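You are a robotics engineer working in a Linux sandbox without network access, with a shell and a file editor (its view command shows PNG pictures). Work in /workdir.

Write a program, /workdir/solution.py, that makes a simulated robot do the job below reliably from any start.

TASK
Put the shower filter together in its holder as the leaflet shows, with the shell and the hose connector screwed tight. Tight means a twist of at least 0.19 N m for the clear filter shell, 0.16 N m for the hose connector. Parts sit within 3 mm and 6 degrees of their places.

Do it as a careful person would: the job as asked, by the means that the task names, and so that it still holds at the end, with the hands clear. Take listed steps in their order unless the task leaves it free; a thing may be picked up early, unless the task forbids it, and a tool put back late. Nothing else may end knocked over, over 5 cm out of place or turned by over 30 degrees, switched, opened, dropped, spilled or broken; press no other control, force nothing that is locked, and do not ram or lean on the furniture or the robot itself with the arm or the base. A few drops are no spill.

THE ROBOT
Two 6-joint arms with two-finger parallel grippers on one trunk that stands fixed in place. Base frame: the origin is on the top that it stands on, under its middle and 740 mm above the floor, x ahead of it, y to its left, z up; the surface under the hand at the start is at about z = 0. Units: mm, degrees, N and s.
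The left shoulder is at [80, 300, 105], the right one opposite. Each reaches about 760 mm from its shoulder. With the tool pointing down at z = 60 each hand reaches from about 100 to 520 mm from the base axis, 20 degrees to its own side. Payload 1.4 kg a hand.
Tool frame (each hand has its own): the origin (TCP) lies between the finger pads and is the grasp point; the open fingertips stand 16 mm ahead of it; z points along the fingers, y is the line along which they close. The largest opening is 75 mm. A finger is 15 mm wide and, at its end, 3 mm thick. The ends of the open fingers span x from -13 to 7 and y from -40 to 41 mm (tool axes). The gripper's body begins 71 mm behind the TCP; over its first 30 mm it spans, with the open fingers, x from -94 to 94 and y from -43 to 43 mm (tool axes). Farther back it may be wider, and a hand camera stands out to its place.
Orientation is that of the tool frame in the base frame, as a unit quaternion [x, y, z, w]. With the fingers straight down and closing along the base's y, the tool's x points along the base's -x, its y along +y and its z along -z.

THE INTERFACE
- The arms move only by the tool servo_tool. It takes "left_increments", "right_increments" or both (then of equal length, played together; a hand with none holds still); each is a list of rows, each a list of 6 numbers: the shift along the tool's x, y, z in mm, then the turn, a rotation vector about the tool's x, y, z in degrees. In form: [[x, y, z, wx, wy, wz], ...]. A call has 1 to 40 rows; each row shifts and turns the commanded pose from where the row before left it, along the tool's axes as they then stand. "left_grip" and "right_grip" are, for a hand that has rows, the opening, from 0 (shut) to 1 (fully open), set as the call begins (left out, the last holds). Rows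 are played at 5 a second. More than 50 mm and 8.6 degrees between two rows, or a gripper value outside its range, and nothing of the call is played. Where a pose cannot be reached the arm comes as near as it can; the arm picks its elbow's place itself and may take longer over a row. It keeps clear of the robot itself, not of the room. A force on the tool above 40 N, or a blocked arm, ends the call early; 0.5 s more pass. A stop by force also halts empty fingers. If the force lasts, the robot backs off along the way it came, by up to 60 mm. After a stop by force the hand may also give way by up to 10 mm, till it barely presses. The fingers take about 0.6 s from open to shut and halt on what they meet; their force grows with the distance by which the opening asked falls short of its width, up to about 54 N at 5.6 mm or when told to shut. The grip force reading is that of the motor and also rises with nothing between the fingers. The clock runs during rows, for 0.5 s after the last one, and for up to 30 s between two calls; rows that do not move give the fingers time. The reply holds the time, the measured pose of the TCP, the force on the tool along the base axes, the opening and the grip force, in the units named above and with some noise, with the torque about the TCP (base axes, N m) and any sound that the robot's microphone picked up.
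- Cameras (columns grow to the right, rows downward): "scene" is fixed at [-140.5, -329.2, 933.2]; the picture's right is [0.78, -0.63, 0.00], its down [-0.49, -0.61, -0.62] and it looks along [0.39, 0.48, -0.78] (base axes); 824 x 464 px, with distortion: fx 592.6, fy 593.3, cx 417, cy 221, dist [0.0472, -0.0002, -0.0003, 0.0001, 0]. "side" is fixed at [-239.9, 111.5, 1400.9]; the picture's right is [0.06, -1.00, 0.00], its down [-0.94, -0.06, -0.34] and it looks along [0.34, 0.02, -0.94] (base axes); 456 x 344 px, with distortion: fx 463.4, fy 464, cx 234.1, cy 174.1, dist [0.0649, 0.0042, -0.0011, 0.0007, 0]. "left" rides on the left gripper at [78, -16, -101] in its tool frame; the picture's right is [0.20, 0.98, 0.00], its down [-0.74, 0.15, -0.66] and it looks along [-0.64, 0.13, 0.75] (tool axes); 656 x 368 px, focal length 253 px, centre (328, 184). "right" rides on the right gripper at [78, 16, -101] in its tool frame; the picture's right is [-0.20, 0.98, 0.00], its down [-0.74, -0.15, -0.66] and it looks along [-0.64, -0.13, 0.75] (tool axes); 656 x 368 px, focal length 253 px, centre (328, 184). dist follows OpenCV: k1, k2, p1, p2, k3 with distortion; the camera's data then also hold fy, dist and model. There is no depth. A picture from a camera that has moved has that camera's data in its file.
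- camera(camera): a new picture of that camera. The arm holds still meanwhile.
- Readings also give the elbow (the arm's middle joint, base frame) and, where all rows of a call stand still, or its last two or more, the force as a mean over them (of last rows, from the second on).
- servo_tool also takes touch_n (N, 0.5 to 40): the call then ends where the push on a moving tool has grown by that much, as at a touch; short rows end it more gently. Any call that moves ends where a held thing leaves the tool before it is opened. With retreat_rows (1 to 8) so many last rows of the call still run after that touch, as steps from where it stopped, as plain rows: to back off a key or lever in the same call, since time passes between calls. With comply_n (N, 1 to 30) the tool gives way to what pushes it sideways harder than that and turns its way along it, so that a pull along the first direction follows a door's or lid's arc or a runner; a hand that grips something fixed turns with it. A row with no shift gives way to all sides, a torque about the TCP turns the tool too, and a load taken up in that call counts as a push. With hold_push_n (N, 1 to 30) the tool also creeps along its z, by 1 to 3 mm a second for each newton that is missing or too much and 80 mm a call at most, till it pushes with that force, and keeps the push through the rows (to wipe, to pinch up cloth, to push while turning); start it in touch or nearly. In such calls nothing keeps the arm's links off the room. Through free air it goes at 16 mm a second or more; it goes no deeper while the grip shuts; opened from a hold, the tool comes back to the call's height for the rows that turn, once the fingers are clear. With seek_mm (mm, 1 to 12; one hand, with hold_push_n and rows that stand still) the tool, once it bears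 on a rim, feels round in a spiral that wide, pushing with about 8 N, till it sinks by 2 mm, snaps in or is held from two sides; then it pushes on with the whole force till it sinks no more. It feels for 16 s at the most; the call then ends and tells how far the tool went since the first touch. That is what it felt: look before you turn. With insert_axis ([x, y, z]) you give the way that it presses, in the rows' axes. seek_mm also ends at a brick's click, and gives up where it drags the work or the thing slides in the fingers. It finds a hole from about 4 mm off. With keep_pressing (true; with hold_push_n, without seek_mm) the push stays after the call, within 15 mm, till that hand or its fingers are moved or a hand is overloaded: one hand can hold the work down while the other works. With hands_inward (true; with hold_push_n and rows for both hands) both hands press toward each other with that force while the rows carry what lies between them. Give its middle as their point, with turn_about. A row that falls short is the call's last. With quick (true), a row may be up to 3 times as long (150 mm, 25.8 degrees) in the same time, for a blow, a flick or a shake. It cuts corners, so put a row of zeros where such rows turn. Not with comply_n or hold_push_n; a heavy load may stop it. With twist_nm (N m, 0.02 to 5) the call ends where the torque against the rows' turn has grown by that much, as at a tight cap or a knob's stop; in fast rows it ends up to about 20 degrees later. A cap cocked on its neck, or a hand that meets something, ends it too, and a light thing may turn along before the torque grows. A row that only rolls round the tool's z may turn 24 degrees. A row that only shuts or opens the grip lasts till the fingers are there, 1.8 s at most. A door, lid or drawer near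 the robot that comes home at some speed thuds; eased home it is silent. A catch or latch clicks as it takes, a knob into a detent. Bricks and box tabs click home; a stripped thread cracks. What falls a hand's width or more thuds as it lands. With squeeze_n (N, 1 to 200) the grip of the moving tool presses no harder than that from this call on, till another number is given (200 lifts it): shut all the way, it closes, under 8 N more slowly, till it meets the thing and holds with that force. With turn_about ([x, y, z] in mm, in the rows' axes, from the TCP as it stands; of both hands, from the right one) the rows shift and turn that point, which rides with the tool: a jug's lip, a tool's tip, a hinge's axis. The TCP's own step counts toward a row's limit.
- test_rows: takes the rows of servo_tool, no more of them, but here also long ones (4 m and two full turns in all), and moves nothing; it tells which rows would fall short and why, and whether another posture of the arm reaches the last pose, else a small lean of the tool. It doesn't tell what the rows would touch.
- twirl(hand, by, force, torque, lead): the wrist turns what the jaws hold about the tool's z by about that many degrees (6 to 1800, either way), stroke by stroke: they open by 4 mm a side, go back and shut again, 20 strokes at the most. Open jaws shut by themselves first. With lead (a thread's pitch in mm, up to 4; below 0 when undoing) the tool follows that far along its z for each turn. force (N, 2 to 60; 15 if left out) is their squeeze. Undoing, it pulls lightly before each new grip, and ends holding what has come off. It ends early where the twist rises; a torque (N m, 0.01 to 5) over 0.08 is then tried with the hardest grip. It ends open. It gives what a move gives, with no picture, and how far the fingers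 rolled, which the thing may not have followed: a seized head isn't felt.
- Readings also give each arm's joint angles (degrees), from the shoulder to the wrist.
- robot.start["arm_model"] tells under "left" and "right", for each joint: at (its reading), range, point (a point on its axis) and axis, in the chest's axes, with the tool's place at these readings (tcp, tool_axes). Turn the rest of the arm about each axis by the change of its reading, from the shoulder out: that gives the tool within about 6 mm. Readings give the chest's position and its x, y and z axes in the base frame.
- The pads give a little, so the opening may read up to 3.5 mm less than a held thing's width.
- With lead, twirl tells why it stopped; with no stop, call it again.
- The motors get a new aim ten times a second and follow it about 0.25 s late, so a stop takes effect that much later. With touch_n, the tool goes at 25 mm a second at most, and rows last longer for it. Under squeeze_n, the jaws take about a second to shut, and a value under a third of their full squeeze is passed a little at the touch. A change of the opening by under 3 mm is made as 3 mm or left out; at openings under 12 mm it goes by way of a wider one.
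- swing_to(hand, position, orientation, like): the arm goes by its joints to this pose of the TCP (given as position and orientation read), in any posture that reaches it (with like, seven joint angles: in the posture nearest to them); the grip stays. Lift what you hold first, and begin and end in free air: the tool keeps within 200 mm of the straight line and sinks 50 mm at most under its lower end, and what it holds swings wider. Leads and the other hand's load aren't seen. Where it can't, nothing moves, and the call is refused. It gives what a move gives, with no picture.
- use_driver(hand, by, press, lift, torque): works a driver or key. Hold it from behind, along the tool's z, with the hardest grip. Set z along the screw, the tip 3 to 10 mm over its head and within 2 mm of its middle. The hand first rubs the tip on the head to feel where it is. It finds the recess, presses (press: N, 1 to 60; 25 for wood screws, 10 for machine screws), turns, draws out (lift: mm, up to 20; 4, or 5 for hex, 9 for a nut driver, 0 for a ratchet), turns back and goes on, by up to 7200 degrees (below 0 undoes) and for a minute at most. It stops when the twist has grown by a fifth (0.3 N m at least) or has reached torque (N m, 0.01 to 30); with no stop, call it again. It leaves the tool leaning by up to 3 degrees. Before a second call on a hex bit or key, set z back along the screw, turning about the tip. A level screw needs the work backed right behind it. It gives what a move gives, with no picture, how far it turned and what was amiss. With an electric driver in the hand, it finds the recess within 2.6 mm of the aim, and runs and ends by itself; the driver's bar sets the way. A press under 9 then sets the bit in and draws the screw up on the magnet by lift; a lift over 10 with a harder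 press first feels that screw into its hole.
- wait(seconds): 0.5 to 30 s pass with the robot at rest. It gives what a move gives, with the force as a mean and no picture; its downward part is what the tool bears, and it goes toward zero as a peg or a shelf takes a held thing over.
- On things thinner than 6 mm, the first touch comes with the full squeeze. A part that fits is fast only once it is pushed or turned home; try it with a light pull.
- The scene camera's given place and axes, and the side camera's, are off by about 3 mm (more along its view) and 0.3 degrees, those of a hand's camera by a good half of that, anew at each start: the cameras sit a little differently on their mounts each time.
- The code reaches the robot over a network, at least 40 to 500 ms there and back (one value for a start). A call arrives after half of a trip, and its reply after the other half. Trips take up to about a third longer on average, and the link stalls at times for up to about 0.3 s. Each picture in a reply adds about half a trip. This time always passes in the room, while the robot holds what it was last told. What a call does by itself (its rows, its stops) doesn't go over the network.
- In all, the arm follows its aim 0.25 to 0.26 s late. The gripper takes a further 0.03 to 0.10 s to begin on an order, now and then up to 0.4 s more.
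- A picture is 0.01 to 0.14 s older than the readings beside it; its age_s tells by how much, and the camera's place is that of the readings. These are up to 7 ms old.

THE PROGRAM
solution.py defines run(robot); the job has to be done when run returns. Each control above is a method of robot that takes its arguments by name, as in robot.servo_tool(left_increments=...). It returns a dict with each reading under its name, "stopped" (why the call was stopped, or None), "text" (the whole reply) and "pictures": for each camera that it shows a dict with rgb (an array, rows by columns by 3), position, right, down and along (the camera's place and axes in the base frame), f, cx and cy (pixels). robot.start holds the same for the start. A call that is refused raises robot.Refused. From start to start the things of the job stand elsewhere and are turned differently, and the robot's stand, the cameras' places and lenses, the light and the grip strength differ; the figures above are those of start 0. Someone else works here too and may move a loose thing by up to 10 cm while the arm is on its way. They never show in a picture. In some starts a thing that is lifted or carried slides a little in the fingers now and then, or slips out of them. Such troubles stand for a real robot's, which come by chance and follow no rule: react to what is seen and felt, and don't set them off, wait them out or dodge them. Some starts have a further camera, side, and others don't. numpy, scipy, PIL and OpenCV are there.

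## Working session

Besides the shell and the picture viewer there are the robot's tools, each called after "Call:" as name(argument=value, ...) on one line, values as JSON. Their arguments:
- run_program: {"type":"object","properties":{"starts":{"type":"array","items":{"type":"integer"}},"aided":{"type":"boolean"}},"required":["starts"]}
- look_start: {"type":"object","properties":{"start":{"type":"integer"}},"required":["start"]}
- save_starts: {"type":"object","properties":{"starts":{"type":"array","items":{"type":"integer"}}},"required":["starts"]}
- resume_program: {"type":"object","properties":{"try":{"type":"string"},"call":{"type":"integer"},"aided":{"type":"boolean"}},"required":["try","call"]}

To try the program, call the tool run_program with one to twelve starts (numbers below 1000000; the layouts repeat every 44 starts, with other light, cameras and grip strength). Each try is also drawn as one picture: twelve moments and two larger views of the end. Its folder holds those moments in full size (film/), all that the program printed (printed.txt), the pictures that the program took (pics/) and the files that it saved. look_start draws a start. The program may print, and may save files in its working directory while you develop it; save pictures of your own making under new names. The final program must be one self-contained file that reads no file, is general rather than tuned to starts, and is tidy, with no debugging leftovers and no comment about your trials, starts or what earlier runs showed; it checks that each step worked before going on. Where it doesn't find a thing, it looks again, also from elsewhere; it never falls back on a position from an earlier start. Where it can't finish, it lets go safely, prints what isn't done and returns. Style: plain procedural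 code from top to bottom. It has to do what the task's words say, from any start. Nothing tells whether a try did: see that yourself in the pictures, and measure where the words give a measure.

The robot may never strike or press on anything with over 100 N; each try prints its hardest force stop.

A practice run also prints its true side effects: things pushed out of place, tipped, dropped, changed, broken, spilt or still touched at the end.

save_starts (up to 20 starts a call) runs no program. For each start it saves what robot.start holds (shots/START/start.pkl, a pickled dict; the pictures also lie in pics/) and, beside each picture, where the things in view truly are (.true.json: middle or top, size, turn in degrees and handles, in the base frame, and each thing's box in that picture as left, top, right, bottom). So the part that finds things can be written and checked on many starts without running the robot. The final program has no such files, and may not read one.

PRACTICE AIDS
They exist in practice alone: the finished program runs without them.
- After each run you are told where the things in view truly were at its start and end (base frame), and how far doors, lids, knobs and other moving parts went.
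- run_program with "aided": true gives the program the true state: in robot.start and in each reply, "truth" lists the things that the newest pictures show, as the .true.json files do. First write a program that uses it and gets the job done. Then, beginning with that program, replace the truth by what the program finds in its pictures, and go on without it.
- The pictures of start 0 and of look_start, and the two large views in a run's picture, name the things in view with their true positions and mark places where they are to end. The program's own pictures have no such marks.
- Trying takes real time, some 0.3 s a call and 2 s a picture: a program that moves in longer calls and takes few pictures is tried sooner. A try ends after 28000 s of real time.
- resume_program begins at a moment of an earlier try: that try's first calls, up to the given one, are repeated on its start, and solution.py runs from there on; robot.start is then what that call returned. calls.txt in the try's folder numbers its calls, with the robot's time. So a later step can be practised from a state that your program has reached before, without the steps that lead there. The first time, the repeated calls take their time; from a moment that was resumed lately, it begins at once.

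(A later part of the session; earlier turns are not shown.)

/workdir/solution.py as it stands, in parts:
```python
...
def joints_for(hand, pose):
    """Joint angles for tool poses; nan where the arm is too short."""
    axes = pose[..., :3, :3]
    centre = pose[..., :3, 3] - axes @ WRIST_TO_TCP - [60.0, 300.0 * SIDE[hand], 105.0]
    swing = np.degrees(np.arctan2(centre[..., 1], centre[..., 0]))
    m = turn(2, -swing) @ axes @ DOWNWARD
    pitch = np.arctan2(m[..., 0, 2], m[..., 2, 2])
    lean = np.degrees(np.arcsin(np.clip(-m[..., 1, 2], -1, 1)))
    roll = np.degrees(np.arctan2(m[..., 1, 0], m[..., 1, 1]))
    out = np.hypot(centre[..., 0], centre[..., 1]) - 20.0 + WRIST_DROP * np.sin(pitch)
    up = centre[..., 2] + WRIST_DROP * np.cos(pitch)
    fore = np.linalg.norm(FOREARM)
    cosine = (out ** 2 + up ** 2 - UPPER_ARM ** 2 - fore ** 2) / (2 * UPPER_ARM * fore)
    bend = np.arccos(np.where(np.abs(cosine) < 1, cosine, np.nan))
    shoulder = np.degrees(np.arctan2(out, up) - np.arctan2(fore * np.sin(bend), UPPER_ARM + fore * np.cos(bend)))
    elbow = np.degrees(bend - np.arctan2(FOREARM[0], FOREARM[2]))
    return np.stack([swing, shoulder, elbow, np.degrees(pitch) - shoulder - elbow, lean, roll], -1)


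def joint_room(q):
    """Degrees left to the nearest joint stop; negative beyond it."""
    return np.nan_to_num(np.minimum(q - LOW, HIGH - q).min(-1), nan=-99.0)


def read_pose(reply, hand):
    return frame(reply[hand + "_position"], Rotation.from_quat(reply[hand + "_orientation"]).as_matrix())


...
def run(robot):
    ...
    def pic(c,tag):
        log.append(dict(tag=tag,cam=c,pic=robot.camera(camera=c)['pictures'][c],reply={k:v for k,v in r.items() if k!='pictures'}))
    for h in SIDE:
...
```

View /workdir/v/a.png

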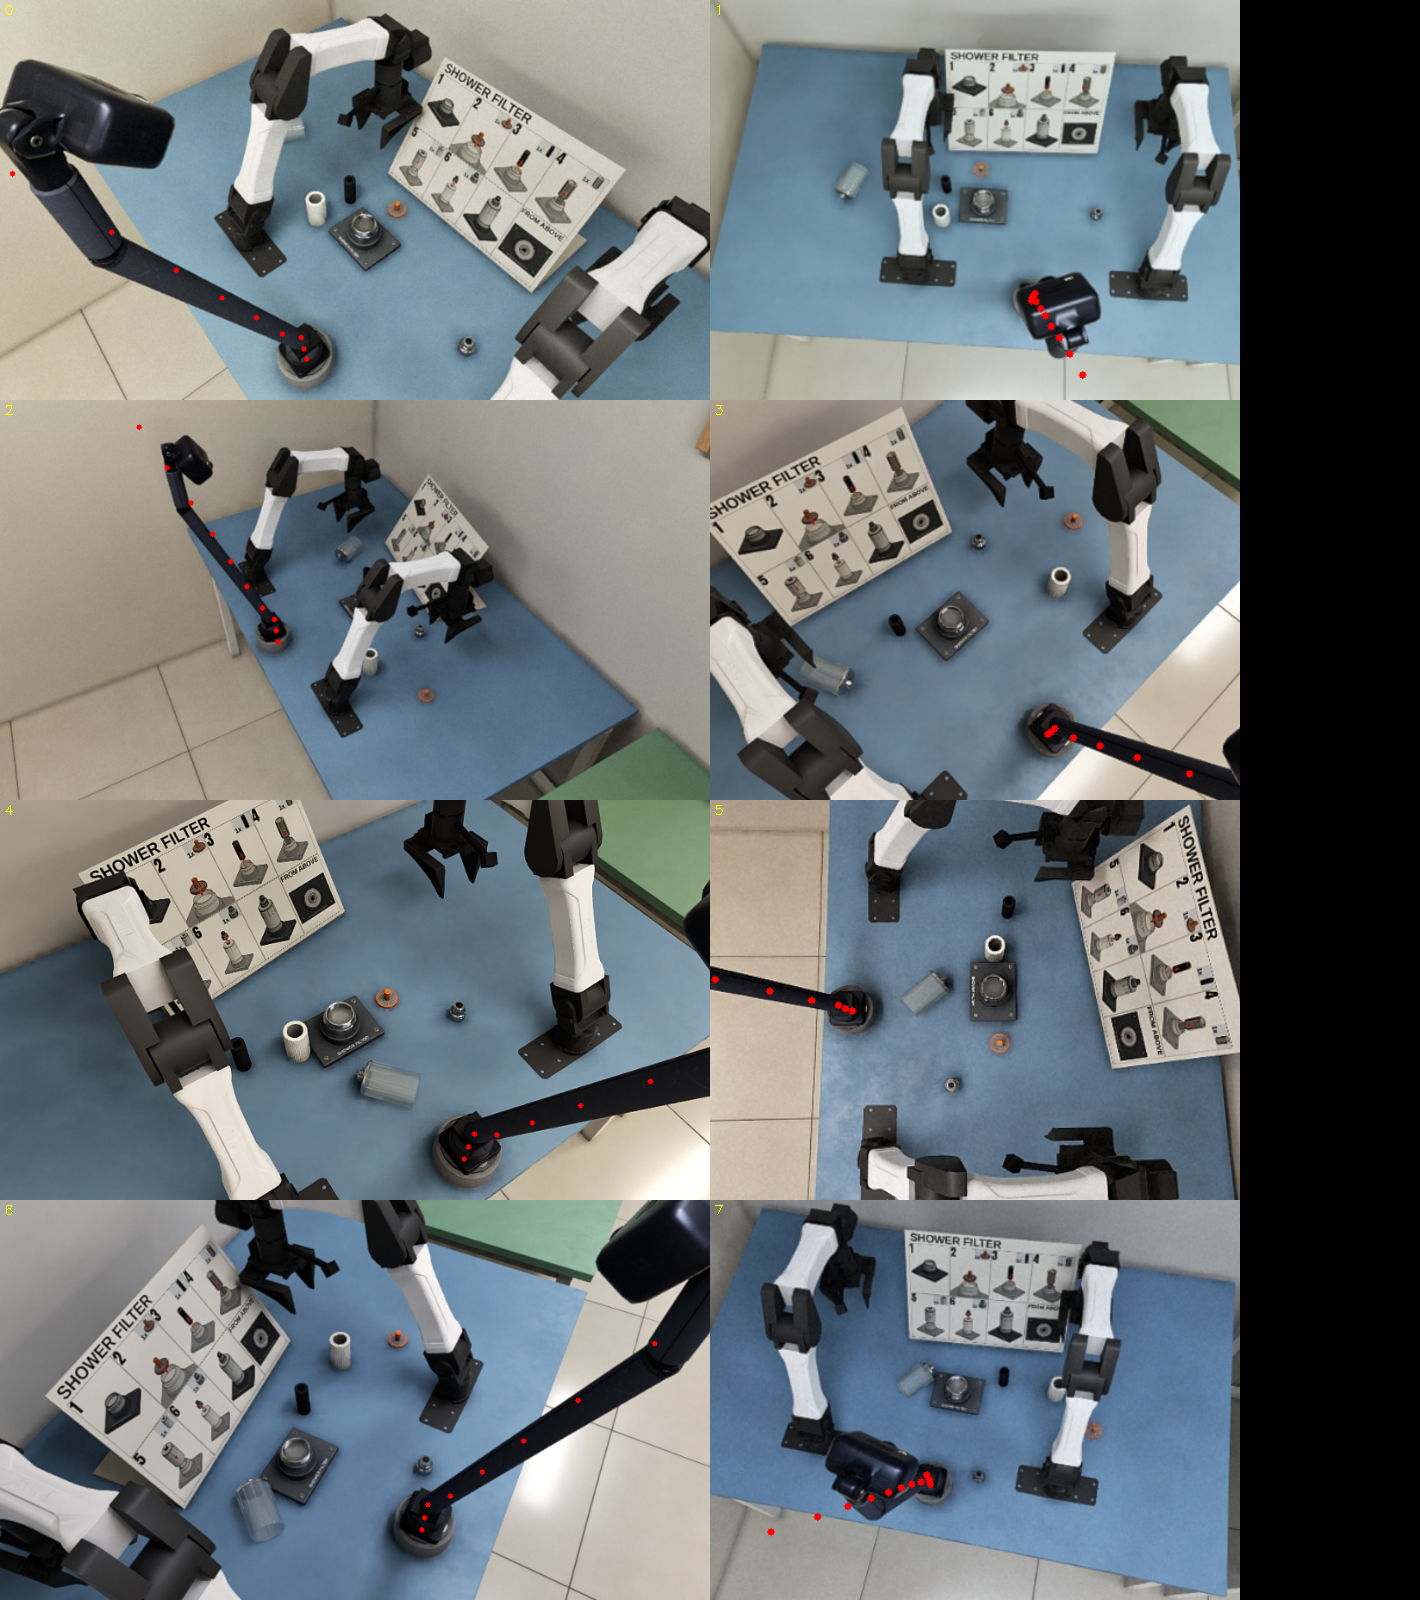

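```bash
mkdir -p /workdir/lib && cd /workdir/lib && cat > a_kin.py <<'E'
"""Puts the shower filter together in its holder and screws the shell and the hose connector tight."""
from types import SimpleNamespace

import cv2
import numpy as np
from numpy.linalg import inv, norm
from scipy.optimize import least_squares
from scipy.spatial.transform import Rotation

job = SimpleNamespace()


class Trouble(Exception):
    """A step did not work."""


# ---------------------------------------------------------------- geometry of the arms

SIDE = {"left": 1.0, "right": -1.0}
UP = np.array([0.0, 0.0, 1.0])
DOWNWARD = np.diag([-1.0, 1.0, -1.0])
UPPER_ARM, FOREARM, WRIST_DROP = 264.0, np.array([245.0, 0.0, 60.0]), 74.0
WRIST_TO_TCP = np.array([44.0, 0.0, 166.3])
LOW = np.array([-148.0, -88.0, -88.0, -178.0, -88.0, -118.0])
HIGH = np.array([148.0, 118.0, 85.0, -2.0, 88.0, 118.0])
FULL_OPENING = 75.0


def turn(axis, degrees):
    """Rotation matrices about the axis 0, 1 or 2."""
    angle = np.radians(np.asarray(degrees, float))
    i, j = (axis + 1) % 3, (axis + 2) % 3
    m = np.zeros(angle.shape + (3, 3))
    m[..., axis, axis] = 1.0
    m[..., i, i] = m[..., j, j] = np.cos(angle)
    m[..., j, i] = np.sin(angle)
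    m[..., i, j] = -np.sin(angle)
    return m


def frame(place=(0, 0, 0), axes=np.eye(3)):
    place, axes = np.asarray(place, float), np.asarray(axes, float)
    m = np.zeros(np.broadcast_shapes(place.shape[:-1], axes.shape[:-2]) + (4, 4))
    m[..., :3, :3], m[..., :3, 3], m[..., 3, 3] = axes, place, 1.0
    return m


def spin(degrees):
    return frame(axes=turn(2, degrees))


def rise(height):
    return frame(np.multiply.outer(height, UP))


def nudge(x):
    """The pose of a shift (mm) and a rotation vector (degrees)."""
    return frame(x[..., :3], Rotation.from_rotvec(x[..., 3:6], degrees=True).as_matrix())


def nudge_of(pose):
    return np.concatenate([pose[..., :3, 3], Rotation.from_matrix(pose[..., :3, :3]).as_rotvec(degrees=True)], -1)


def apply(pose, points):
    return points @ np.swapaxes(pose[..., :3, :3], -1, -2) + pose[..., None, :3, 3]


def foot(hand):
    return np.array([60.0, 300.0 * SIDE[hand], 105.0])


def arm_points(hand, q):
    """Shoulder, elbow, the wrist's pose and the tool's pose for one or many sets of joint angles."""
    q = np.asarray(q, float)
    swing = turn(2, q[..., 0])
    shoulder = foot(hand) + 20.0 * swing[..., 0]
    elbow = shoulder + UPPER_ARM * (swing @ turn(1, q[..., 1]))[..., 2]
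    wrist = elbow + swing @ turn(1, q[..., 1] + q[..., 2]) @ FOREARM
    pitch = swing @ turn(1, q[..., 1] + q[..., 2] + q[..., 3])
    axes = pitch @ turn(0, q[..., 4]) @ turn(2, q[..., 5]) @ DOWNWARD
    return shoulder, elbow, frame(wrist, pitch), frame(wrist - WRIST_DROP * pitch[..., 2] + axes @ WRIST_TO_TCP, axes)


def tool_pose(hand, q):
    return arm_points(hand, q)[3]


def joints_for(hand, pose):
    """Joint angles for tool poses; nan where the arm is too short."""
    axes = pose[..., :3, :3]
    centre = pose[..., :3, 3] - axes @ WRIST_TO_TCP - foot(hand)
    swing = np.degrees(np.arctan2(centre[..., 1], centre[..., 0]))
    m = turn(2, -swing) @ axes @ DOWNWARD
    pitch = np.arctan2(m[..., 0, 2], m[..., 2, 2])
    lean = np.degrees(np.arcsin(np.clip(-m[..., 1, 2], -1, 1)))
    roll = np.degrees(np.arctan2(m[..., 1, 0], m[..., 1, 1]))
    out = np.hypot(centre[..., 0], centre[..., 1]) - 20.0 + WRIST_DROP * np.sin(pitch)
    up = centre[..., 2] + WRIST_DROP * np.cos(pitch)
    fore = norm(FOREARM)
    cosine = (out ** 2 + up ** 2 - UPPER_ARM ** 2 - fore ** 2) / (2 * UPPER_ARM * fore)
    bend = np.arccos(np.where(np.abs(cosine) < 0.96, cosine, np.nan))
    shoulder = np.degrees(np.arctan2(out, up) - np.arctan2(fore * np.sin(bend), UPPER_ARM + fore * np.cos(bend)))
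    elbow = np.degrees(bend - np.arctan2(FOREARM[0], FOREARM[2]))
    return np.stack([swing, shoulder, elbow, np.degrees(pitch) - shoulder - elbow, lean, roll], -1)


def levers(hand, q):
    """How strongly the arm's weight bears on each joint."""
    shoulder, elbow, wrist, tool = arm_points(hand, q)
    swing, joint = turn(2, q[..., 0]), wrist[..., :3, 3]
    weight = tool[..., :3, 3] + tool[..., :3, :3] @ [-35.0, 0.0, -100.0]
    out, across = swing[..., 0], swing[..., 1]
    return np.stack([0 * q[..., 0], ((joint - shoulder) * out).sum(-1) / 300, ((joint - elbow) * out).sum(-1) / 300,
                     ((weight - joint) * out).sum(-1) / 100, ((weight - joint) * across).sum(-1) / 100,
                     tool[..., 2, 1]], -1)


# What an arm's readings get wrong: joint offsets, sag, play and the camera's seat, with their likely spread.
USUAL_ERRORS = np.array([[0, 0, 0, 0, 0, 0], [0, 0.2, -0.2, 0.7, -0.1, 0],
                         [-0.15, -0.1, -0.04, -0.04, -0.03, -0.1], [0, 0, 0, 0, 0, 0]])
ERROR_SPREAD = np.array([[1.0, 1.0, 1.2, 2.5, 2.5, 3.0], [0.01, 0.4, 0.4, 0.3, 0.4, 0.3],
                         [0.05, 0.1, 0.05, 0.05, 0.04, 0.08], [1.5, 1.5, 2.5, 0.2, 0.2, 0.2]])


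def joint_error(hand, q, heading, errors=None):
    """True minus read joint angles."""
    offset, sag, play, _ = job.arms[hand].errors if errors is None else errors
    return offset + sag * levers(hand, q) + play * heading


def true_joints(hand):
    arm = job.arms[hand]
    return arm.q + joint_error(hand, arm.q, arm.heading)


def true_tool(hand):
    return tool_pose(hand, true_joints(hand))


def joint_room(hand, q):
    """Degrees left to the nearest joint stop; negative beyond it."""
    read = q - job.arms[hand].errors[0]
    return np.nan_to_num(np.minimum(read - LOW, HIGH - read).min(-1), nan=-99.0)


def read_pose(reply, hand):
    return frame(reply[hand + "_position"], Rotation.from_quat(reply[hand + "_orientation"]).as_matrix())


E
cat > b_things.py <<'E'
# ---------------------------------------------------------------- the things of the job

def shape(solids, rings, walls, **more):
    """A turned thing along its z: solids (r, z0, z1), rings (z, r, points, tone) and walls (r, z0, z1, points, tone).

    The tone is 1 where the inner side of an edge is the brighter one, -1 where it is the darker one, else 0.
    """
    return SimpleNamespace(solids=solids, rings=rings, walls=walls, radius=max(s[0] for s in solids),
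                           height=max(s[2] for s in solids), **more)


PLATE = np.array([49.8, 64.75, 10.0])
LEAFLET = np.array([96.5, 210.0, 265.0])
SHAPES = {
    "holder": shape([(35.5, 10, 28), (29.2, 28, 47.7), (25.3, 47.7, 60)],
                    [(10, 35.5, 24, -1), (28, 35.5, 32, 1), (47.7, 29.2, 32, 1), (60, 25.3, 48, 1), (60, 22.1, 48, -1)],
                    [(35.5, 10, 28, 3, -1), (29.2, 28, 47.7, 4, 0), (25.3, 47.7, 60, 3, 0)]),
    "strainer": shape([(21, 0, 4), (6.2, 4, 28)],
                      [(0, 21, 32, 0), (4, 21, 40, 0), (4, 17.8, 32, 0), (28, 6.2, 20, 1)], [(6.2, 4, 28, 8, 0)],
                      hold=23.0, width=12.5, seat=45.0, meet=60.0, squeeze=25),
    "core": shape([(13, 0, 75)], [(0, 13, 32, -1), (75, 13, 32, 0), (75, 7, 20, -1)], [(13, 0, 75, 20, -1)],
                  hold=55.0, width=26.0, seat=49.0, meet=73.0, squeeze=25),
    "sleeve": shape([(20.5, 0, 75)], [(0, 20.5, 40, 0), (75, 20.5, 40, 1), (75, 14.2, 28, -1)], [(20.5, 0, 75, 20, 0)],
                    hold=55.0, width=41.0, seat=49.0, meet=124.0, squeeze=20),
    "shell": shape([(28.6, 0, 50), (29.6, 50, 84), (28.5, 84, 89), (9.8, 89, 101)],
                   [(0, 28.5, 56, 0), (84, 28.5, 48, 0), (89, 28.5, 48, 0), (101, 9.8, 24, 0)],
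                   [(28.6, 0, 48, 14, 1), (29.5, 52, 84, 10, 1), (9.8, 89, 101, 4, 0)],
                   hold=60.0, width=59.0, seat=48.0, meet=124.0, squeeze=35),
    "connector": shape([(15, 0, 18.6), (9.8, 18.6, 36)],
                       [(0, 15, 28, -1), (18.6, 15, 32, 1), (22, 9.8, 20, 0), (36, 9.8, 28, 0), (36, 7.2, 24, -1)],
                       [(15, 0, 18.6, 7, 0), (9.8, 22, 36, 6, 0)],
                       hold=21.0, width=30.0, seat=137.0, meet=149.0, squeeze=30),
}
PARTS = ["strainer", "core", "sleeve", "shell", "connector"]


# ---------------------------------------------------------------- keeping clear

FINGER_BALLS = np.array([(-11, 1.5, 14, 2), (5, 1.5, 14, 2), (-14, 2.5, 0, 3), (6, 2.5, 0, 3), (-22, 4, -20, 5),
                         (5, 4, -20, 5), (-36, 7, -40, 8), (-17, 8, -40, 8), (2, 8, -40, 8), (-76, 10, -64, 12),
                         (-52, 11, -61, 12), (-27, 12, -60, 12), (-2, 13, -60, 13)], float)
PALM_BALLS = np.array([(x, y, -83, 14) for x in (-80, -55, -30, -5) for y in (-38, -13, 13, 38)]
                      + [(-44, 0, -118, 33), (-44, 0, -160, 35), (15, 0, -122, 9), (45, 0, -112, 12)], float)
WRIST_BALLS = np.array([(55, 0, -74, 36), (50, 0, -20, 36), (0, 0, 0, 42)], float)
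MAST_BALLS = np.array([(0, 0, 10, 52), (0, 0, 60, 40), (-100, 0, 790, 100), (-165, 0, 680, 45)]
                      + [(-0.3 * z, 0, 60 + z, 27) for z in range(30, 580, 30)], float)


def arm_balls(hand, q, opening, load=None):
    """Balls that cover the hand, the forearm and a load (name, pose in the tool): their middles and radii."""
    _, elbow, wrist, tool = arm_points(hand, q)
    finger = FINGER_BALLS + [0, opening / 2, 0, 0]
    balls = [finger, finger * [1, -1, 1, 1], PALM_BALLS, [(79, -16 * SIDE[hand], -101, 18)]]
    if load:
        for r, z0, z1 in SHAPES[load[0]].solids:
            rim = apply(load[1] @ spin(np.arange(0, 360, 45)), np.outer(np.linspace(z0, z1, 3), UP) + [r - 1, 0, 0])
            balls.append(np.c_[rim.reshape(-1, 3), np.ones(24)])
    balls = np.vstack(balls)
    forearm = elbow[..., None, :] + np.linspace(0, 0.8, 5)[:, None] * (wrist[..., :3, 3] - elbow)[..., None, :]
    return (np.concatenate([apply(tool, balls[:, :3]), apply(wrist, WRIST_BALLS[:, :3]), forearm], -2),
            np.r_[balls[:, 3], WRIST_BALLS[:, 3], 52, 42, 40, 40, 40])


def stand_balls(hand):
    """Balls that cover an arm's foot and upper arm."""
    shoulder, elbow, _, _ = arm_points(hand, true_joints(hand))
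    balls = [(*foot(hand)[:2], z, 48) for z in (30, 70)]
    return np.array(balls + [(*p, 44) for p in np.linspace(shoulder, elbow, 7)])


def distance_to(name, pose, points):
    p = (points - pose[:3, 3]) @ pose[:3, :3]
    out, z = np.hypot(p[..., 0], p[..., 1]), p[..., 2]
    if name == "leaflet":
        face = (-p[..., 0] - LEAFLET[0] + 0.506 * z) / np.hypot(1, 0.506)
        sides = [(face, p[..., 0] - LEAFLET[0], np.abs(p[..., 1]) - LEAFLET[1], z - LEAFLET[2])]
    else:
        sides = [(out - r, z0 - z, z - z1) for r, z0, z1 in SHAPES[name].solids]
    if name == "holder":
        sides.append((np.abs(p[..., 0]) - PLATE[0], np.abs(p[..., 1]) - PLATE[1], z - PLATE[2] - 2))
    return np.min([norm(np.maximum(s, 0), axis=0) + np.minimum(np.max(s, 0), 0) for s in sides], 0)


def clearance(hand, q, opening, load=None, skip=()):
    """The least distance of the arm from the table, the things and the rest of the robot."""
    middles, radii = arm_balls(hand, np.nan_to_num(q), opening, load)
    gaps = middles[..., 2] + (50.0 if "table" in skip else 0.0)
    for name, pose in job.things.items():
        if name not in skip:
            gaps = np.minimum(gaps, distance_to(name, pose, middles) - (10 if name == "leaflet" else 0))
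    other = other_hand(hand)
    robot = np.vstack([MAST_BALLS, stand_balls(other), stand_balls(hand)[:3],
                       np.column_stack(arm_balls(other, true_joints(other), 75.0))[26:]])
    squares = (middles ** 2).sum(-1)[..., None] + (robot[:, :3] ** 2).sum(1) - 2 * middles @ robot[:, :3].T
    gaps = np.minimum(gaps, (np.sqrt(np.abs(squares)) - robot[:, 3] - 10).min(-1))
    return (gaps - radii).min(-1)


def other_hand(hand):
    return "left" if hand == "right" else "right"


E
cat > c_motion.py <<'E'
# ---------------------------------------------------------------- moving

# How far the command has to lead each joint against its friction, rising and falling.
USUAL_DRAG = np.array([[0.42, 0.9, 0.75, 0.95, 0.8, 0.8], [-0.42, -0.9, -1.25, -0.95, -0.8, -0.8]])
RAISED = np.array([0.0, -22.0, -8.0, -12.0, 0.0, 0.0])


def take_readings(reply):
    job.reply = reply
    for hand, arm in job.arms.items():
        q = joints_for(hand, read_pose(reply, hand))
        arm.heading = np.where(np.abs(q - arm.q) > 0.06, np.sign(q - arm.q), arm.heading)
        arm.q, arm.opening = q, reply[hand + "_grip_width"]


def command(hand, aims, opening=None, **options):
    """Plays commanded joint angles, a row each. Returns why the robot stopped early, or None."""
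    arm = job.arms[hand]
    poses = tool_pose(hand, np.vstack([arm.aim, aims]))
    rows = nudge_of(inv(poses[:-1]) @ poses[1:]).tolist()
    if opening is not None:
        options[hand + "_grip"] = float(np.clip(opening / FULL_OPENING, 0, 1))
    for first in range(0, len(rows), 40):
        take_readings(job.robot.servo_tool(**{hand + "_increments": rows[first:first + 40]}, **options))
        if job.reply["stopped"]:
            arm.aim = arm.q + arm.drag.mean(0)
            return job.reply["stopped"]
    arm.aim = aims[-1]
    return None


def follow(hand, path, free=True, rest=1, **options):
    """Leads the arm through true joint angles. In free air it also learns the joints' friction."""
    arm = job.arms[hand]
    at, heading, aims = arm.q, arm.heading, []
    for q in path:
        step = q - at - joint_error(hand, q, heading)
        moving = np.abs(step) > 0.04
        heading = np.where(moving, np.sign(step), heading)
        at = np.where(moving, q - joint_error(hand, q, heading), at)
        aims.append(at + np.where(moving, np.where(heading > 0, *arm.drag), arm.drag.mean(0)))
    aims = np.clip(aims + aims[-1:] * rest, LOW + 0.8, HIGH - 0.8)
    stopped = command(hand, aims, **options)
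    if free and not stopped:
        for way, sign in enumerate((1, -1)):
            lead = np.clip(arm.aim - arm.q, USUAL_DRAG[way] - 1.5, USUAL_DRAG[way] + 1.5)
            arm.drag[way] = np.where(moving & (heading == sign), lead, arm.drag[way])
    return stopped


def settle(hand, goal, within=0.4):
    """Corrects the arm till the fingers and what they hold are that many mm from the goal."""
    probes = np.array([[0.0, 0.0, 0.0], [0.0, 0.0, 45.0], [25.0, 0.0, 0.0]])
    for _ in range(5):
        if norm(apply(true_tool(hand), probes) - apply(tool_pose(hand, goal), probes), axis=1).max() < within:
            break
        follow(hand, [goal])


def joint_line(hand, corners, pace=1.0):
    """Joint angles in short steps from the first corner through the others."""
    path = []
    for a, b in zip(corners[:-1], corners[1:]):
        places = tool_pose(hand, np.linspace(a, b, 9))[:, :3, 3]
        steps = max(norm(np.diff(places, axis=0), axis=1).max() * 8 / 28, np.abs(b - a).max() / 7,
                    (abs(b[0] - a[0]) + abs((b - a)[1:4].sum()) + np.abs(b - a)[4:].sum()) / 7.5) / pace
        path.extend(np.linspace(a, b, int(steps) + 2)[1:])
    return np.array(path)


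def straight_line(hand, pose, step):
    start = true_tool(hand)
    change = nudge_of(inv(start) @ pose)
    steps = int(max(norm(change[:3]) / step, norm(change[3:]) / 5)) + 1
    path = joints_for(hand, start @ nudge(np.outer(np.arange(1, steps + 1) / steps, change)))
    if joint_room(hand, path).min() < -1:
        raise Trouble("the arm does not reach along its way")
    return path


def glide(hand, pose, step=10.0, within=None, **options):
    """Moves the tool in a straight line."""
    path = straight_line(hand, pose, step)
    stopped = follow(hand, path, **options)
    if stopped:
        raise Trouble(stopped)
    if within:
        settle(hand, path[-1], within)


def detours(hand, q):
    """Postures over the given one by which the arm can leave it or come to it."""
    raised = RAISED + [q[0], 0, 0, 0, 0.5 * q[4], q[5]]
    above = joints_for(hand, rise(45.0) @ tool_pose(hand, q))
    lift = [above] if joint_room(hand, above) > 2 else []
    return [[], lift, [q + 0.3 * (raised - q)], lift + [q + 0.6 * (raised - q)], lift + [raised],
            lift + [raised, RAISED + [q[0], 0, 0, 0, 0, 0]]]


def travel(hand, goal, opening=None, within=None):
    """Moves the arm to true joint angles by the shortest way that keeps clear of everything."""
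    arm, start = job.arms[hand], true_joints(hand)
    paths = [joint_line(hand, [start, *leave, *come[::-1], goal], 0.6 if arm.load else 1.0)
             for leave in detours(hand, start) for come in detours(hand, goal)]
    best, least = None, np.inf
    for path in sorted(paths, key=len):
        fine = np.vstack([np.linspace(a, b, 2, endpoint=False) for a, b in zip([start, *path], path)] + [goal])
        gaps = clearance(hand, fine, max(arm.opening, opening or 0), arm.load)
        gone = np.r_[0, norm(np.diff(tool_pose(hand, fine)[:, :3, 3], axis=0), axis=1).cumsum()]
        wanted = np.minimum(job.margin, np.minimum(gaps[0] + 0.15 * gone, gaps[-1] + 0.15 * (gone[-1] - gone)) - 3)
        lack = max((wanted - gaps).max(), 0) + 10 * max(min(gaps[0], gaps[-1], 5) - gaps.min() - 3, 0)
        if lack < least:
            best, least = path, lack
        if lack == 0:
            break
    if least > job.margin + 15:
        raise Trouble("no free way for the %s arm" % hand)
    stopped = follow(hand, best, rest=2, opening=opening)
    if stopped:
        raise Trouble(stopped)
    if within:
        settle(hand, goal, within)


def park(hand):
    goal = RAISED + [45 * SIDE[hand], 0, 0, 0, 0, 0]
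    if np.abs(true_joints(hand) - goal).max() > 8:
        travel(hand, goal)


def set_grip(hand, opening, squeeze=200, rows=4):
    """Works the fingers while the arm rests."""
    arm = job.arms[hand]
    command(hand, np.tile(arm.q + arm.drag.mean(0), (rows, 1)), opening, squeeze_n=squeeze)
    return arm.opening


E
cat > d_vision.py <<'E'
# ---------------------------------------------------------------- fitting outlines to pictures

FINGER_CORNERS = np.array([(x, y, z) for z, front, back, thick in ((16, 7, -13, 3), (-19, 10, -24, 8), (-60, 11, -70, 25),
                                                                  (-70, 11, -88, 26))
                           for x in (front, back) for y in (0, thick)], float)


def picture_pose(picture):
    axes = np.array([picture["right"], picture["down"], picture["along"]]).T
    return frame(picture["position"], Rotation.from_matrix(axes).as_matrix())


def make_view(picture, camera):
    """A picture made ready for fitting: no distortion, its gradients, and which pixels the fingers leave free."""
    rgb = np.ascontiguousarray(picture["rgb"], np.uint8)
    lens = np.array([[picture["f"], 0, picture["cx"] - 0.5], [0, picture.get("fy", picture["f"]), picture["cy"] - 0.5],
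                     [0, 0, 1]])
    free = np.ones(rgb.shape[:2], np.uint8)
    if picture.get("dist") is not None:
        rgb, free = (cv2.undistort(image, lens, np.asarray(picture["dist"], float)) for image in (rgb, free))
    colours = cv2.cvtColor(rgb, cv2.COLOR_RGB2YCrCb).astype(np.float32)
    soft = cv2.GaussianBlur(np.dstack([110 * np.log(colours[..., 0] + 40), 1.5 * colours[..., 1:]]), (0, 0), 0.7)
    view = SimpleNamespace(camera=camera, rgb=rgb, lens=lens, free=free, pose=picture_pose(picture),
                           gx=cv2.Sobel(soft, -1, 1, 0, scale=0.125), gy=cv2.Sobel(soft, -1, 0, 1, scale=0.125))
    if camera in SIDE:
        arm = job.arms[camera]
        view.q, view.heading = joints_for(camera, view.pose @ inv(arm.mount)), arm.heading
        fingers = np.zeros_like(free)
        fingers[283:] = 1
        for sign in (1, -1):
            corners = (FINGER_CORNERS + [0, arm.opening / 2, 0]) * [1, sign, 1]
            uv = pixels(view, apply(inv(arm.mount @ nudge(arm.errors[3])), corners)).round().astype(np.int32)
            for first in (0, 4, 8):
                cv2.fillConvexPoly(fingers, cv2.convexHull(uv[first:first + 8]), 1)
        view.free = 1 - cv2.dilate(fingers, np.ones((9, 9), np.uint8))
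        view.pose = camera_pose(camera, view.q, view.heading)
    return view


def look(camera):
    return make_view(job.robot.camera(camera=camera)["pictures"][camera], camera)


def camera_pose(hand, q, heading, errors=None):
    """Where a hand's camera truly is at the joint angles read."""
    arm = job.arms[hand]
    errors = arm.errors if errors is None else errors
    return tool_pose(hand, q + joint_error(hand, q, heading, errors)) @ arm.mount @ nudge(errors[3])


def pixels(view, points):
    """Pixels of points given in the camera's axes."""
    return points[..., :2] / np.maximum(points[..., 2:], 1.0) * np.diag(view.lens)[:2] + view.lens[:2, 2]


def usable(view, points):
    """Which points (in the camera's axes) fall on free pixels."""
    uv = pixels(view, points).round().astype(int)
    height, width = view.free.shape
    inside = (points[..., 2] > 20) & (uv > 2).all(-1) & (uv < [width - 3, height - 3]).all(-1)
    return inside & (view.free[uv[..., 1].clip(0, height - 1), uv[..., 0].clip(0, width - 1)] > 0)


def hidden(points, eye, solids, grown):
    """Which points lie behind upright cylinders, grown by so much, as seen from the eye."""
    d = eye - points
    a = np.maximum((d[:, :2] ** 2).sum(1), 1e-9)
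    b = (points[:, :2] * d[:, :2]).sum(1) / a
    c = (points[:, :2] ** 2).sum(1)
    dz = np.where(np.abs(d[:, 2]) < 1e-6, 1e-6, d[:, 2])
    hit = np.zeros(len(points), bool)
    for r, z0, z1 in solids:
        half = np.sqrt(np.maximum(b * b - (c - (r + grown) ** 2) / a, 0))
        t0, t1 = (z0 - grown - points[:, 2]) / dz, (z1 + grown - points[:, 2]) / dz
        enter = np.maximum(np.maximum(-b - half, np.minimum(t0, t1)), 0)
        hit |= enter < np.minimum(np.minimum(half - b, np.maximum(t0, t1)), 1)
    return hit


def outline(name, eye):
    """Points on a thing's edges as seen from the eye: rows of place, tangent, outward direction and tone."""
    rows = []

    def line(a, b, out, count, tone):
        places = a + np.outer((np.arange(count) + 0.5) / count, b - a)
        rows.append(np.c_[places, np.tile(np.r_[(b - a) / norm(b - a), out, tone], (count, 1))])

    def ring(middle, r, count, tone):
        axes = turn(2, np.arange(count) * 360 / count)
        rows.append(np.c_[middle + r * axes[..., 0], axes[..., 1], axes[..., 0], np.full(count, tone)])

    for z, r, count, tone in SHAPES[name].rings:
        ring(z * UP, r, count, tone)
    for r, z0, z1, count, tone in SHAPES[name].walls:
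        spread = np.arccos(min(r / max(np.hypot(*eye[:2]), 1e-6), 1.0))
        for out in turn(2, np.degrees(np.arctan2(eye[1], eye[0]) + np.array([spread, -spread])))[..., 0]:
            line(r * out + z0 * UP, r * out + z1 * UP, out, count, tone)
    if name == "holder":
        for side, axes in enumerate(turn(2, [0, 90, 180, 270])):
            out, half = axes[:, 0], PLATE[side % 2]
            along, top = axes[:, 1] * (PLATE[1 - side % 2] - 4), out * (half - 0.3) + (PLATE[2] - 0.3) * UP
            ring(np.sign(out + axes[:, 1]).round() * [38, 53, 0] + 12 * UP, 4.1, 10, 1)
            if out @ eye > half:
                line(out * half - along, out * half + along, out, 16, -1)
            else:
                line(top - along, top + along, out, 32, -1)
            if out @ eye > half + 0.3 * eye[2]:
                line(top - along, top + along, out, 16, 1)
    rows = np.vstack(rows)
    return rows[~hidden(rows[:, :3], eye, SHAPES[name].solids, -0.25)]


def traced(view, name, pose, others):
    """The visible edge points of a thing at a pose: places on it, pixels, normals in the picture and tones."""
    seen = inv(view.pose) @ pose
    rows = outline(name, inv(seen)[:3, 3])
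    keep = usable(view, apply(seen, rows[:, :3]))
    for other, where in others.items():
        if other != name and other in SHAPES:
            to_other = inv(where)
            keep &= ~hidden(apply(to_other @ pose, rows[:, :3]), (to_other @ view.pose)[:3, 3], SHAPES[other].solids, 0.7)
    rows = rows[keep]
    uv, ahead, outside = (pixels(view, apply(seen, rows[:, :3] + 0.2 * step)) for step in (0, rows[:, 3:6], rows[:, 6:9]))
    normals = (ahead - uv)[:, ::-1] * [-1, 1] / np.maximum(norm(ahead - uv, axis=1, keepdims=True), 1e-9)
    normals *= np.where(((outside - uv) * normals).sum(1, keepdims=True) < 0, -1, 1)
    return rows[:, :3], uv, normals, rows[:, 9]


def nearest_edges(view, uv, normals, tones, reach):
    """For each point, how far along its normal the fitting edge lies, and how clear that edge is (0 to 1)."""
    offsets = np.arange(-np.ceil(reach * 2) - 1, np.ceil(reach * 2) + 2) * 0.5
    tangents = normals[:, ::-1] * [1, -1]
    gx = gy = 0
    for side in (-1.0, 0.0, 1.0):
        at = (uv[:, None] + offsets[:, None] * normals[:, None] + side * tangents[:, None]).astype(np.float32)
        gx = gx + cv2.remap(view.gx, at, None, cv2.INTER_CUBIC) / 3
        gy = gy + cv2.remap(view.gy, at, None, cv2.INTER_CUBIC) / 3
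    across, along = (gx * v[:, None, :1] + gy * v[:, None, 1:] for v in (normals, tangents))
    across[..., 0] *= across[..., 0] * tones[:, None] <= 0
    strength = np.sqrt(np.maximum((across ** 2).sum(-1) - 1.5 * (along ** 2).sum(-1), 0))
    mid = strength[:, 1:-1]
    merit = ((mid >= strength[:, :-2]) & (mid > strength[:, 2:])) * mid / (mid + 6.0)
    merit *= np.exp(-0.5 * (offsets[1:-1] / (0.7 * reach)) ** 2)
    k = merit.argmax(1) + 1
    a, b, c = (strength[np.arange(len(uv)), k + d] for d in (-1, 0, 1))
    shift = offsets[k] + 0.25 * np.clip((a - c) / np.minimum(a - 2 * b + c, -1e-6), -1, 1)
    return shift, (merit.max(1) > 0) * b / (b + 6.0)


def edge_maps(view):
    """For twelve directions, how clear an edge lies at or next to each pixel."""
    if not hasattr(view, "maps"):
        xx, xy, yy = ((a * b).sum(-1) for a, b in ((view.gx, view.gx), (view.gx, view.gy), (view.gy, view.gy)))
        view.maps = []
        for angle in np.arange(12) * np.pi / 6:
            edge = np.sqrt(np.maximum((xx - yy) * np.cos(angle) + 2 * xy * np.sin(angle) - 0.6 * (xx + yy), 0) / 0.4)
            edge = cv2.dilate((edge / (edge + 8)).astype(np.float32), np.ones((3, 3), np.uint8))
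            view.maps.append(np.where(view.free, cv2.GaussianBlur(edge, (0, 0), 1.0), np.float32(0.15)))
    return view.maps


def search(view, name, poses, reach, others, keep=4):
    """Slides the outlines of these poses over the picture and gives the best matches, swung about the camera."""
    maps = np.pad(edge_maps(view), ((0, 0), (reach, reach), (reach, reach)), constant_values=0.15)
    found = []
    for pose in poses:
        _, uv, normals, _ = traced(view, name, pose, others)
        if len(uv) < 15:
            continue
        ways = np.round(np.arctan2(normals[:, 1], normals[:, 0]) / np.pi * 12).astype(int) % 12
        total = sum(maps[way, v:v + 2 * reach + 1, u:u + 2 * reach + 1] for (u, v), way in zip(uv.round().astype(int), ways))
        for _ in range(2):
            _, score, _, at = cv2.minMaxLoc(total)
            cv2.circle(total, at, 3, 0, -1)
            a, b = (inv(view.lens) @ np.append(uv.mean(0) + shift, 1) for shift in (0, np.array(at) - reach))
            swing = nudge(np.r_[0, 0, 0, np.degrees(np.cross(a, b) / norm(a) / norm(b))])
            found.append((score / len(uv), view.pose @ swing @ inv(view.pose) @ pose))
    return [pose for _, pose in sorted(found, key=lambda f: -f[0])[:keep]]


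def refine(view, name, pose, expected, spread, others, reaches=(4, 3, 2, 2, 1.5, 1.5)):
    """Fits a thing's pose to the edges. It is held near the expected pose by the spread (mm, degrees; its own axes)."""
    fit = SimpleNamespace(pose=pose, support=0.0, points=0, information=np.zeros((6, 6)))
    prior = np.diag(np.asarray(spread, float) ** -2)
    for reach in reaches:
        places, uv, normals, tones = traced(view, name, fit.pose, others)
        if len(uv) < 15:
            fit.support = 0.0
            break
        shift, weight = nearest_edges(view, uv, normals, tones, reach)
        weight = weight / (1 + (shift / (0.4 * reach)) ** 2) ** 2
        moved = pixels(view, apply(inv(view.pose) @ fit.pose @ nudge(0.01 * np.eye(6)), places))
        slopes = ((moved - uv) * normals).sum(-1) / 0.01
        fit.information, fit.support, fit.points = (slopes * weight) @ slopes.T, weight.mean(), len(uv)
        pull = (slopes * weight) @ shift - prior @ nudge_of(inv(expected) @ fit.pose)
        fit.pose = fit.pose @ nudge(np.linalg.solve(fit.information + prior, pull))
    return fit


def locate(view, name, expected, spread, reach, trials=None, others=None):
    """The best fit of a thing within so many pixels of its expected pose or of the trial poses."""
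    others = job.things if others is None else others
    starts = [expected] + search(view, name, [expected] if trials is None else trials, reach, others)
    return max((refine(view, name, start, expected, spread, others) for start in starts), key=lambda fit: fit.support)


# ---------------------------------------------------------------- learning the arms' errors from the holder

def calibrate():
    """Fits both arms' errors and the holder's place to all sightings of the holder."""
    def unpack(x):
        errors = USUAL_ERRORS + ERROR_SPREAD * x[3:].reshape(2, 4, 6)
        return job.holder_guess @ frame([6 * x[0], 6 * x[1], 0], turn(2, 3 * x[2])), dict(zip(SIDE, errors))

    def misfit(x):
        holder, errors = unpack(x)
        parts = [x]
        for hand, (q, heading, seen, weight) in sightings.items():
            slip = nudge_of(inv(camera_pose(hand, q, heading, errors[hand]) @ seen) @ holder)
            slip = (weight @ slip[..., None])[..., 0]
            parts.append((slip / (1 + (slip ** 2).sum(1, keepdims=True) / 12) ** 0.35).ravel())
        return np.concatenate(parts)

    sightings = {hand: [np.array(column) for column in zip(*arm.sightings)]
                 for hand, arm in job.arms.items() if arm.sightings}
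    job.unknowns = least_squares(misfit, job.unknowns, method="lm", xtol=1e-4, ftol=1e-4).x
    job.things["holder"], errors = unpack(job.unknowns)
    for hand, arm in job.arms.items():
        arm.errors = errors[hand]


def sight_holder(view):
    """Measures the holder in a hand's picture and improves the calibration with it."""
    arm, holder = job.arms[view.camera], job.things["holder"]
    if len(arm.sightings) < 2:
        ray = (inv(view.pose) @ holder)[:3, 3]
        trials = [view.pose @ nudge(np.r_[ray * scale, ray / norm(ray) * angle]) @ inv(view.pose) @ holder
                  for scale in (-0.06, 0, 0.06) for angle in (-5, 0, 5)]
        fit = locate(view, "holder", holder, [30, 30, 30, 5, 5, 5], 55, trials)
    else:
        fit = locate(view, "holder", holder, [6, 6, 6, 1.5, 1.5, 1.5], 12)
    if fit.support < 0.3 or fit.points < 60:
        return False
    noise = inv(fit.information + 1e-4 * np.eye(6)) + np.diag([0.35, 0.35, 0.5, 0.15, 0.15, 0.12]) ** 2
    arm.sightings.append((view.q, view.heading, inv(view.pose) @ fit.pose, np.linalg.cholesky(inv(noise)).T))
    calibrate()
    view.pose = camera_pose(view.camera, view.q, view.heading)
    return True


def viewpoint(hand, target, distance, roll=None, gap=30.0):
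    """Joint angles from which a hand's camera sees the target past the open fingers, as steeply as may be."""
    arm = job.arms[hand]
    swing = np.degrees(np.arctan2(*(target - foot(hand))[1::-1]))
    rolls = np.arange(-90, 91, 30) if roll is None else roll + np.array([-15, 0, 15])
    pitch, lean, rolls, far, low = (g.ravel() for g in np.meshgrid(np.arange(-50, 21, 10), np.arange(-30, 31, 15), rolls,
                                                                   [1.0, 1.2, 1.45], [-0.42, -0.2]))
    axes = turn(2, swing) @ turn(1, pitch) @ turn(0, lean) @ turn(2, rolls) @ DOWNWARD
    ray = np.stack([0 * low, low, 1 + 0 * low], 1) @ arm.mount[:3, :3].T
    ray = (axes @ (ray / norm(ray, axis=1, keepdims=True))[..., None])[..., 0]
    q = joints_for(hand, frame(target - distance * far[:, None] * ray - axes @ arm.mount[:3, 3], axes))
    cost = 60 * np.abs(np.arccos(-ray[:, 2]) - 0.5) + 60 * (far - 1) + 0.1 * np.abs(q[:, 4])
    cost += 0.1 * np.abs(q[:, 5] - (arm.q[5] if roll is None else roll))
    order = [i for i in np.argsort(cost) if joint_room(hand, q[i]) > 6][:200]
    for i in order:
        if clearance(hand, q[i], FULL_OPENING, arm.load) > gap:
            return q[i]
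    return None


def learn_arm(hand):
    """Shows a hand the holder from several sides."""
    arm = job.arms[hand]
    for roll, distance in ((0, 260), (-75, 210), (0, 190), (75, 210), (35, 240), (-35, 240)):
        q = viewpoint(hand, job.things["holder"][:3, 3] + 30 * UP, distance, roll, 30 if arm.sightings else 50)
        if q is not None and len(arm.sightings) < 4:
            travel(hand, q)
            sight_holder(look(hand))
    return len(arm.sightings) >= 2


E
cat > ../build.py <<'E'
import sys,glob
files=sorted(glob.glob('/workdir/lib/[a-z]_*.py'))
extra=sys.argv[1:]
src=''.join(open(f).read() for f in files)+''.join('\n\n'+open(f).read() for f in extra)
open('/workdir/solution.py','w').write(src.rstrip()+'\n')
print(len(src.splitlines()),'lines')
E
```

```text
(no output)
```

```bash
cd /workdir; ls -la lib; wc -l lib/*; tail -5 lib/d_vision.py; cat build.py
```

```text
total 48
drwxr-xr-x 2 agent agent  4096 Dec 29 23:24 .
drwxr-xr-x 9 agent agent  4096 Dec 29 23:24 ..
-rw-r--r-- 1 agent agent  5672 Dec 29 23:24 a_kin.py
-rw-r--r-- 1 agent agent  5960 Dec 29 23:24 b_things.py
-rw-r--r-- 1 agent agent  6003 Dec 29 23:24 c_motion.py
-rw-r--r-- 1 agent agent 15014 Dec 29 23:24 d_vision.py
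  150 lib/a_kin.py
  102 lib/b_things.py
  137 lib/c_motion.py
  281 lib/d_vision.py
  670 total
            travel(hand, q)
            sight_holder(look(hand))
    return len(arm.sightings) >= 2


import sys,glob
files=sorted(glob.glob('/workdir/lib/[a-z]_*.py'))
extra=sys.argv[1:]
src=''.join(open(f).read() for f in files)+''.join('\n\n'+open(f).read() for f in extra)
open('/workdir/solution.py','w').write(src.rstrip()+'\n')
print(len(src.splitlines()),'lines')
```

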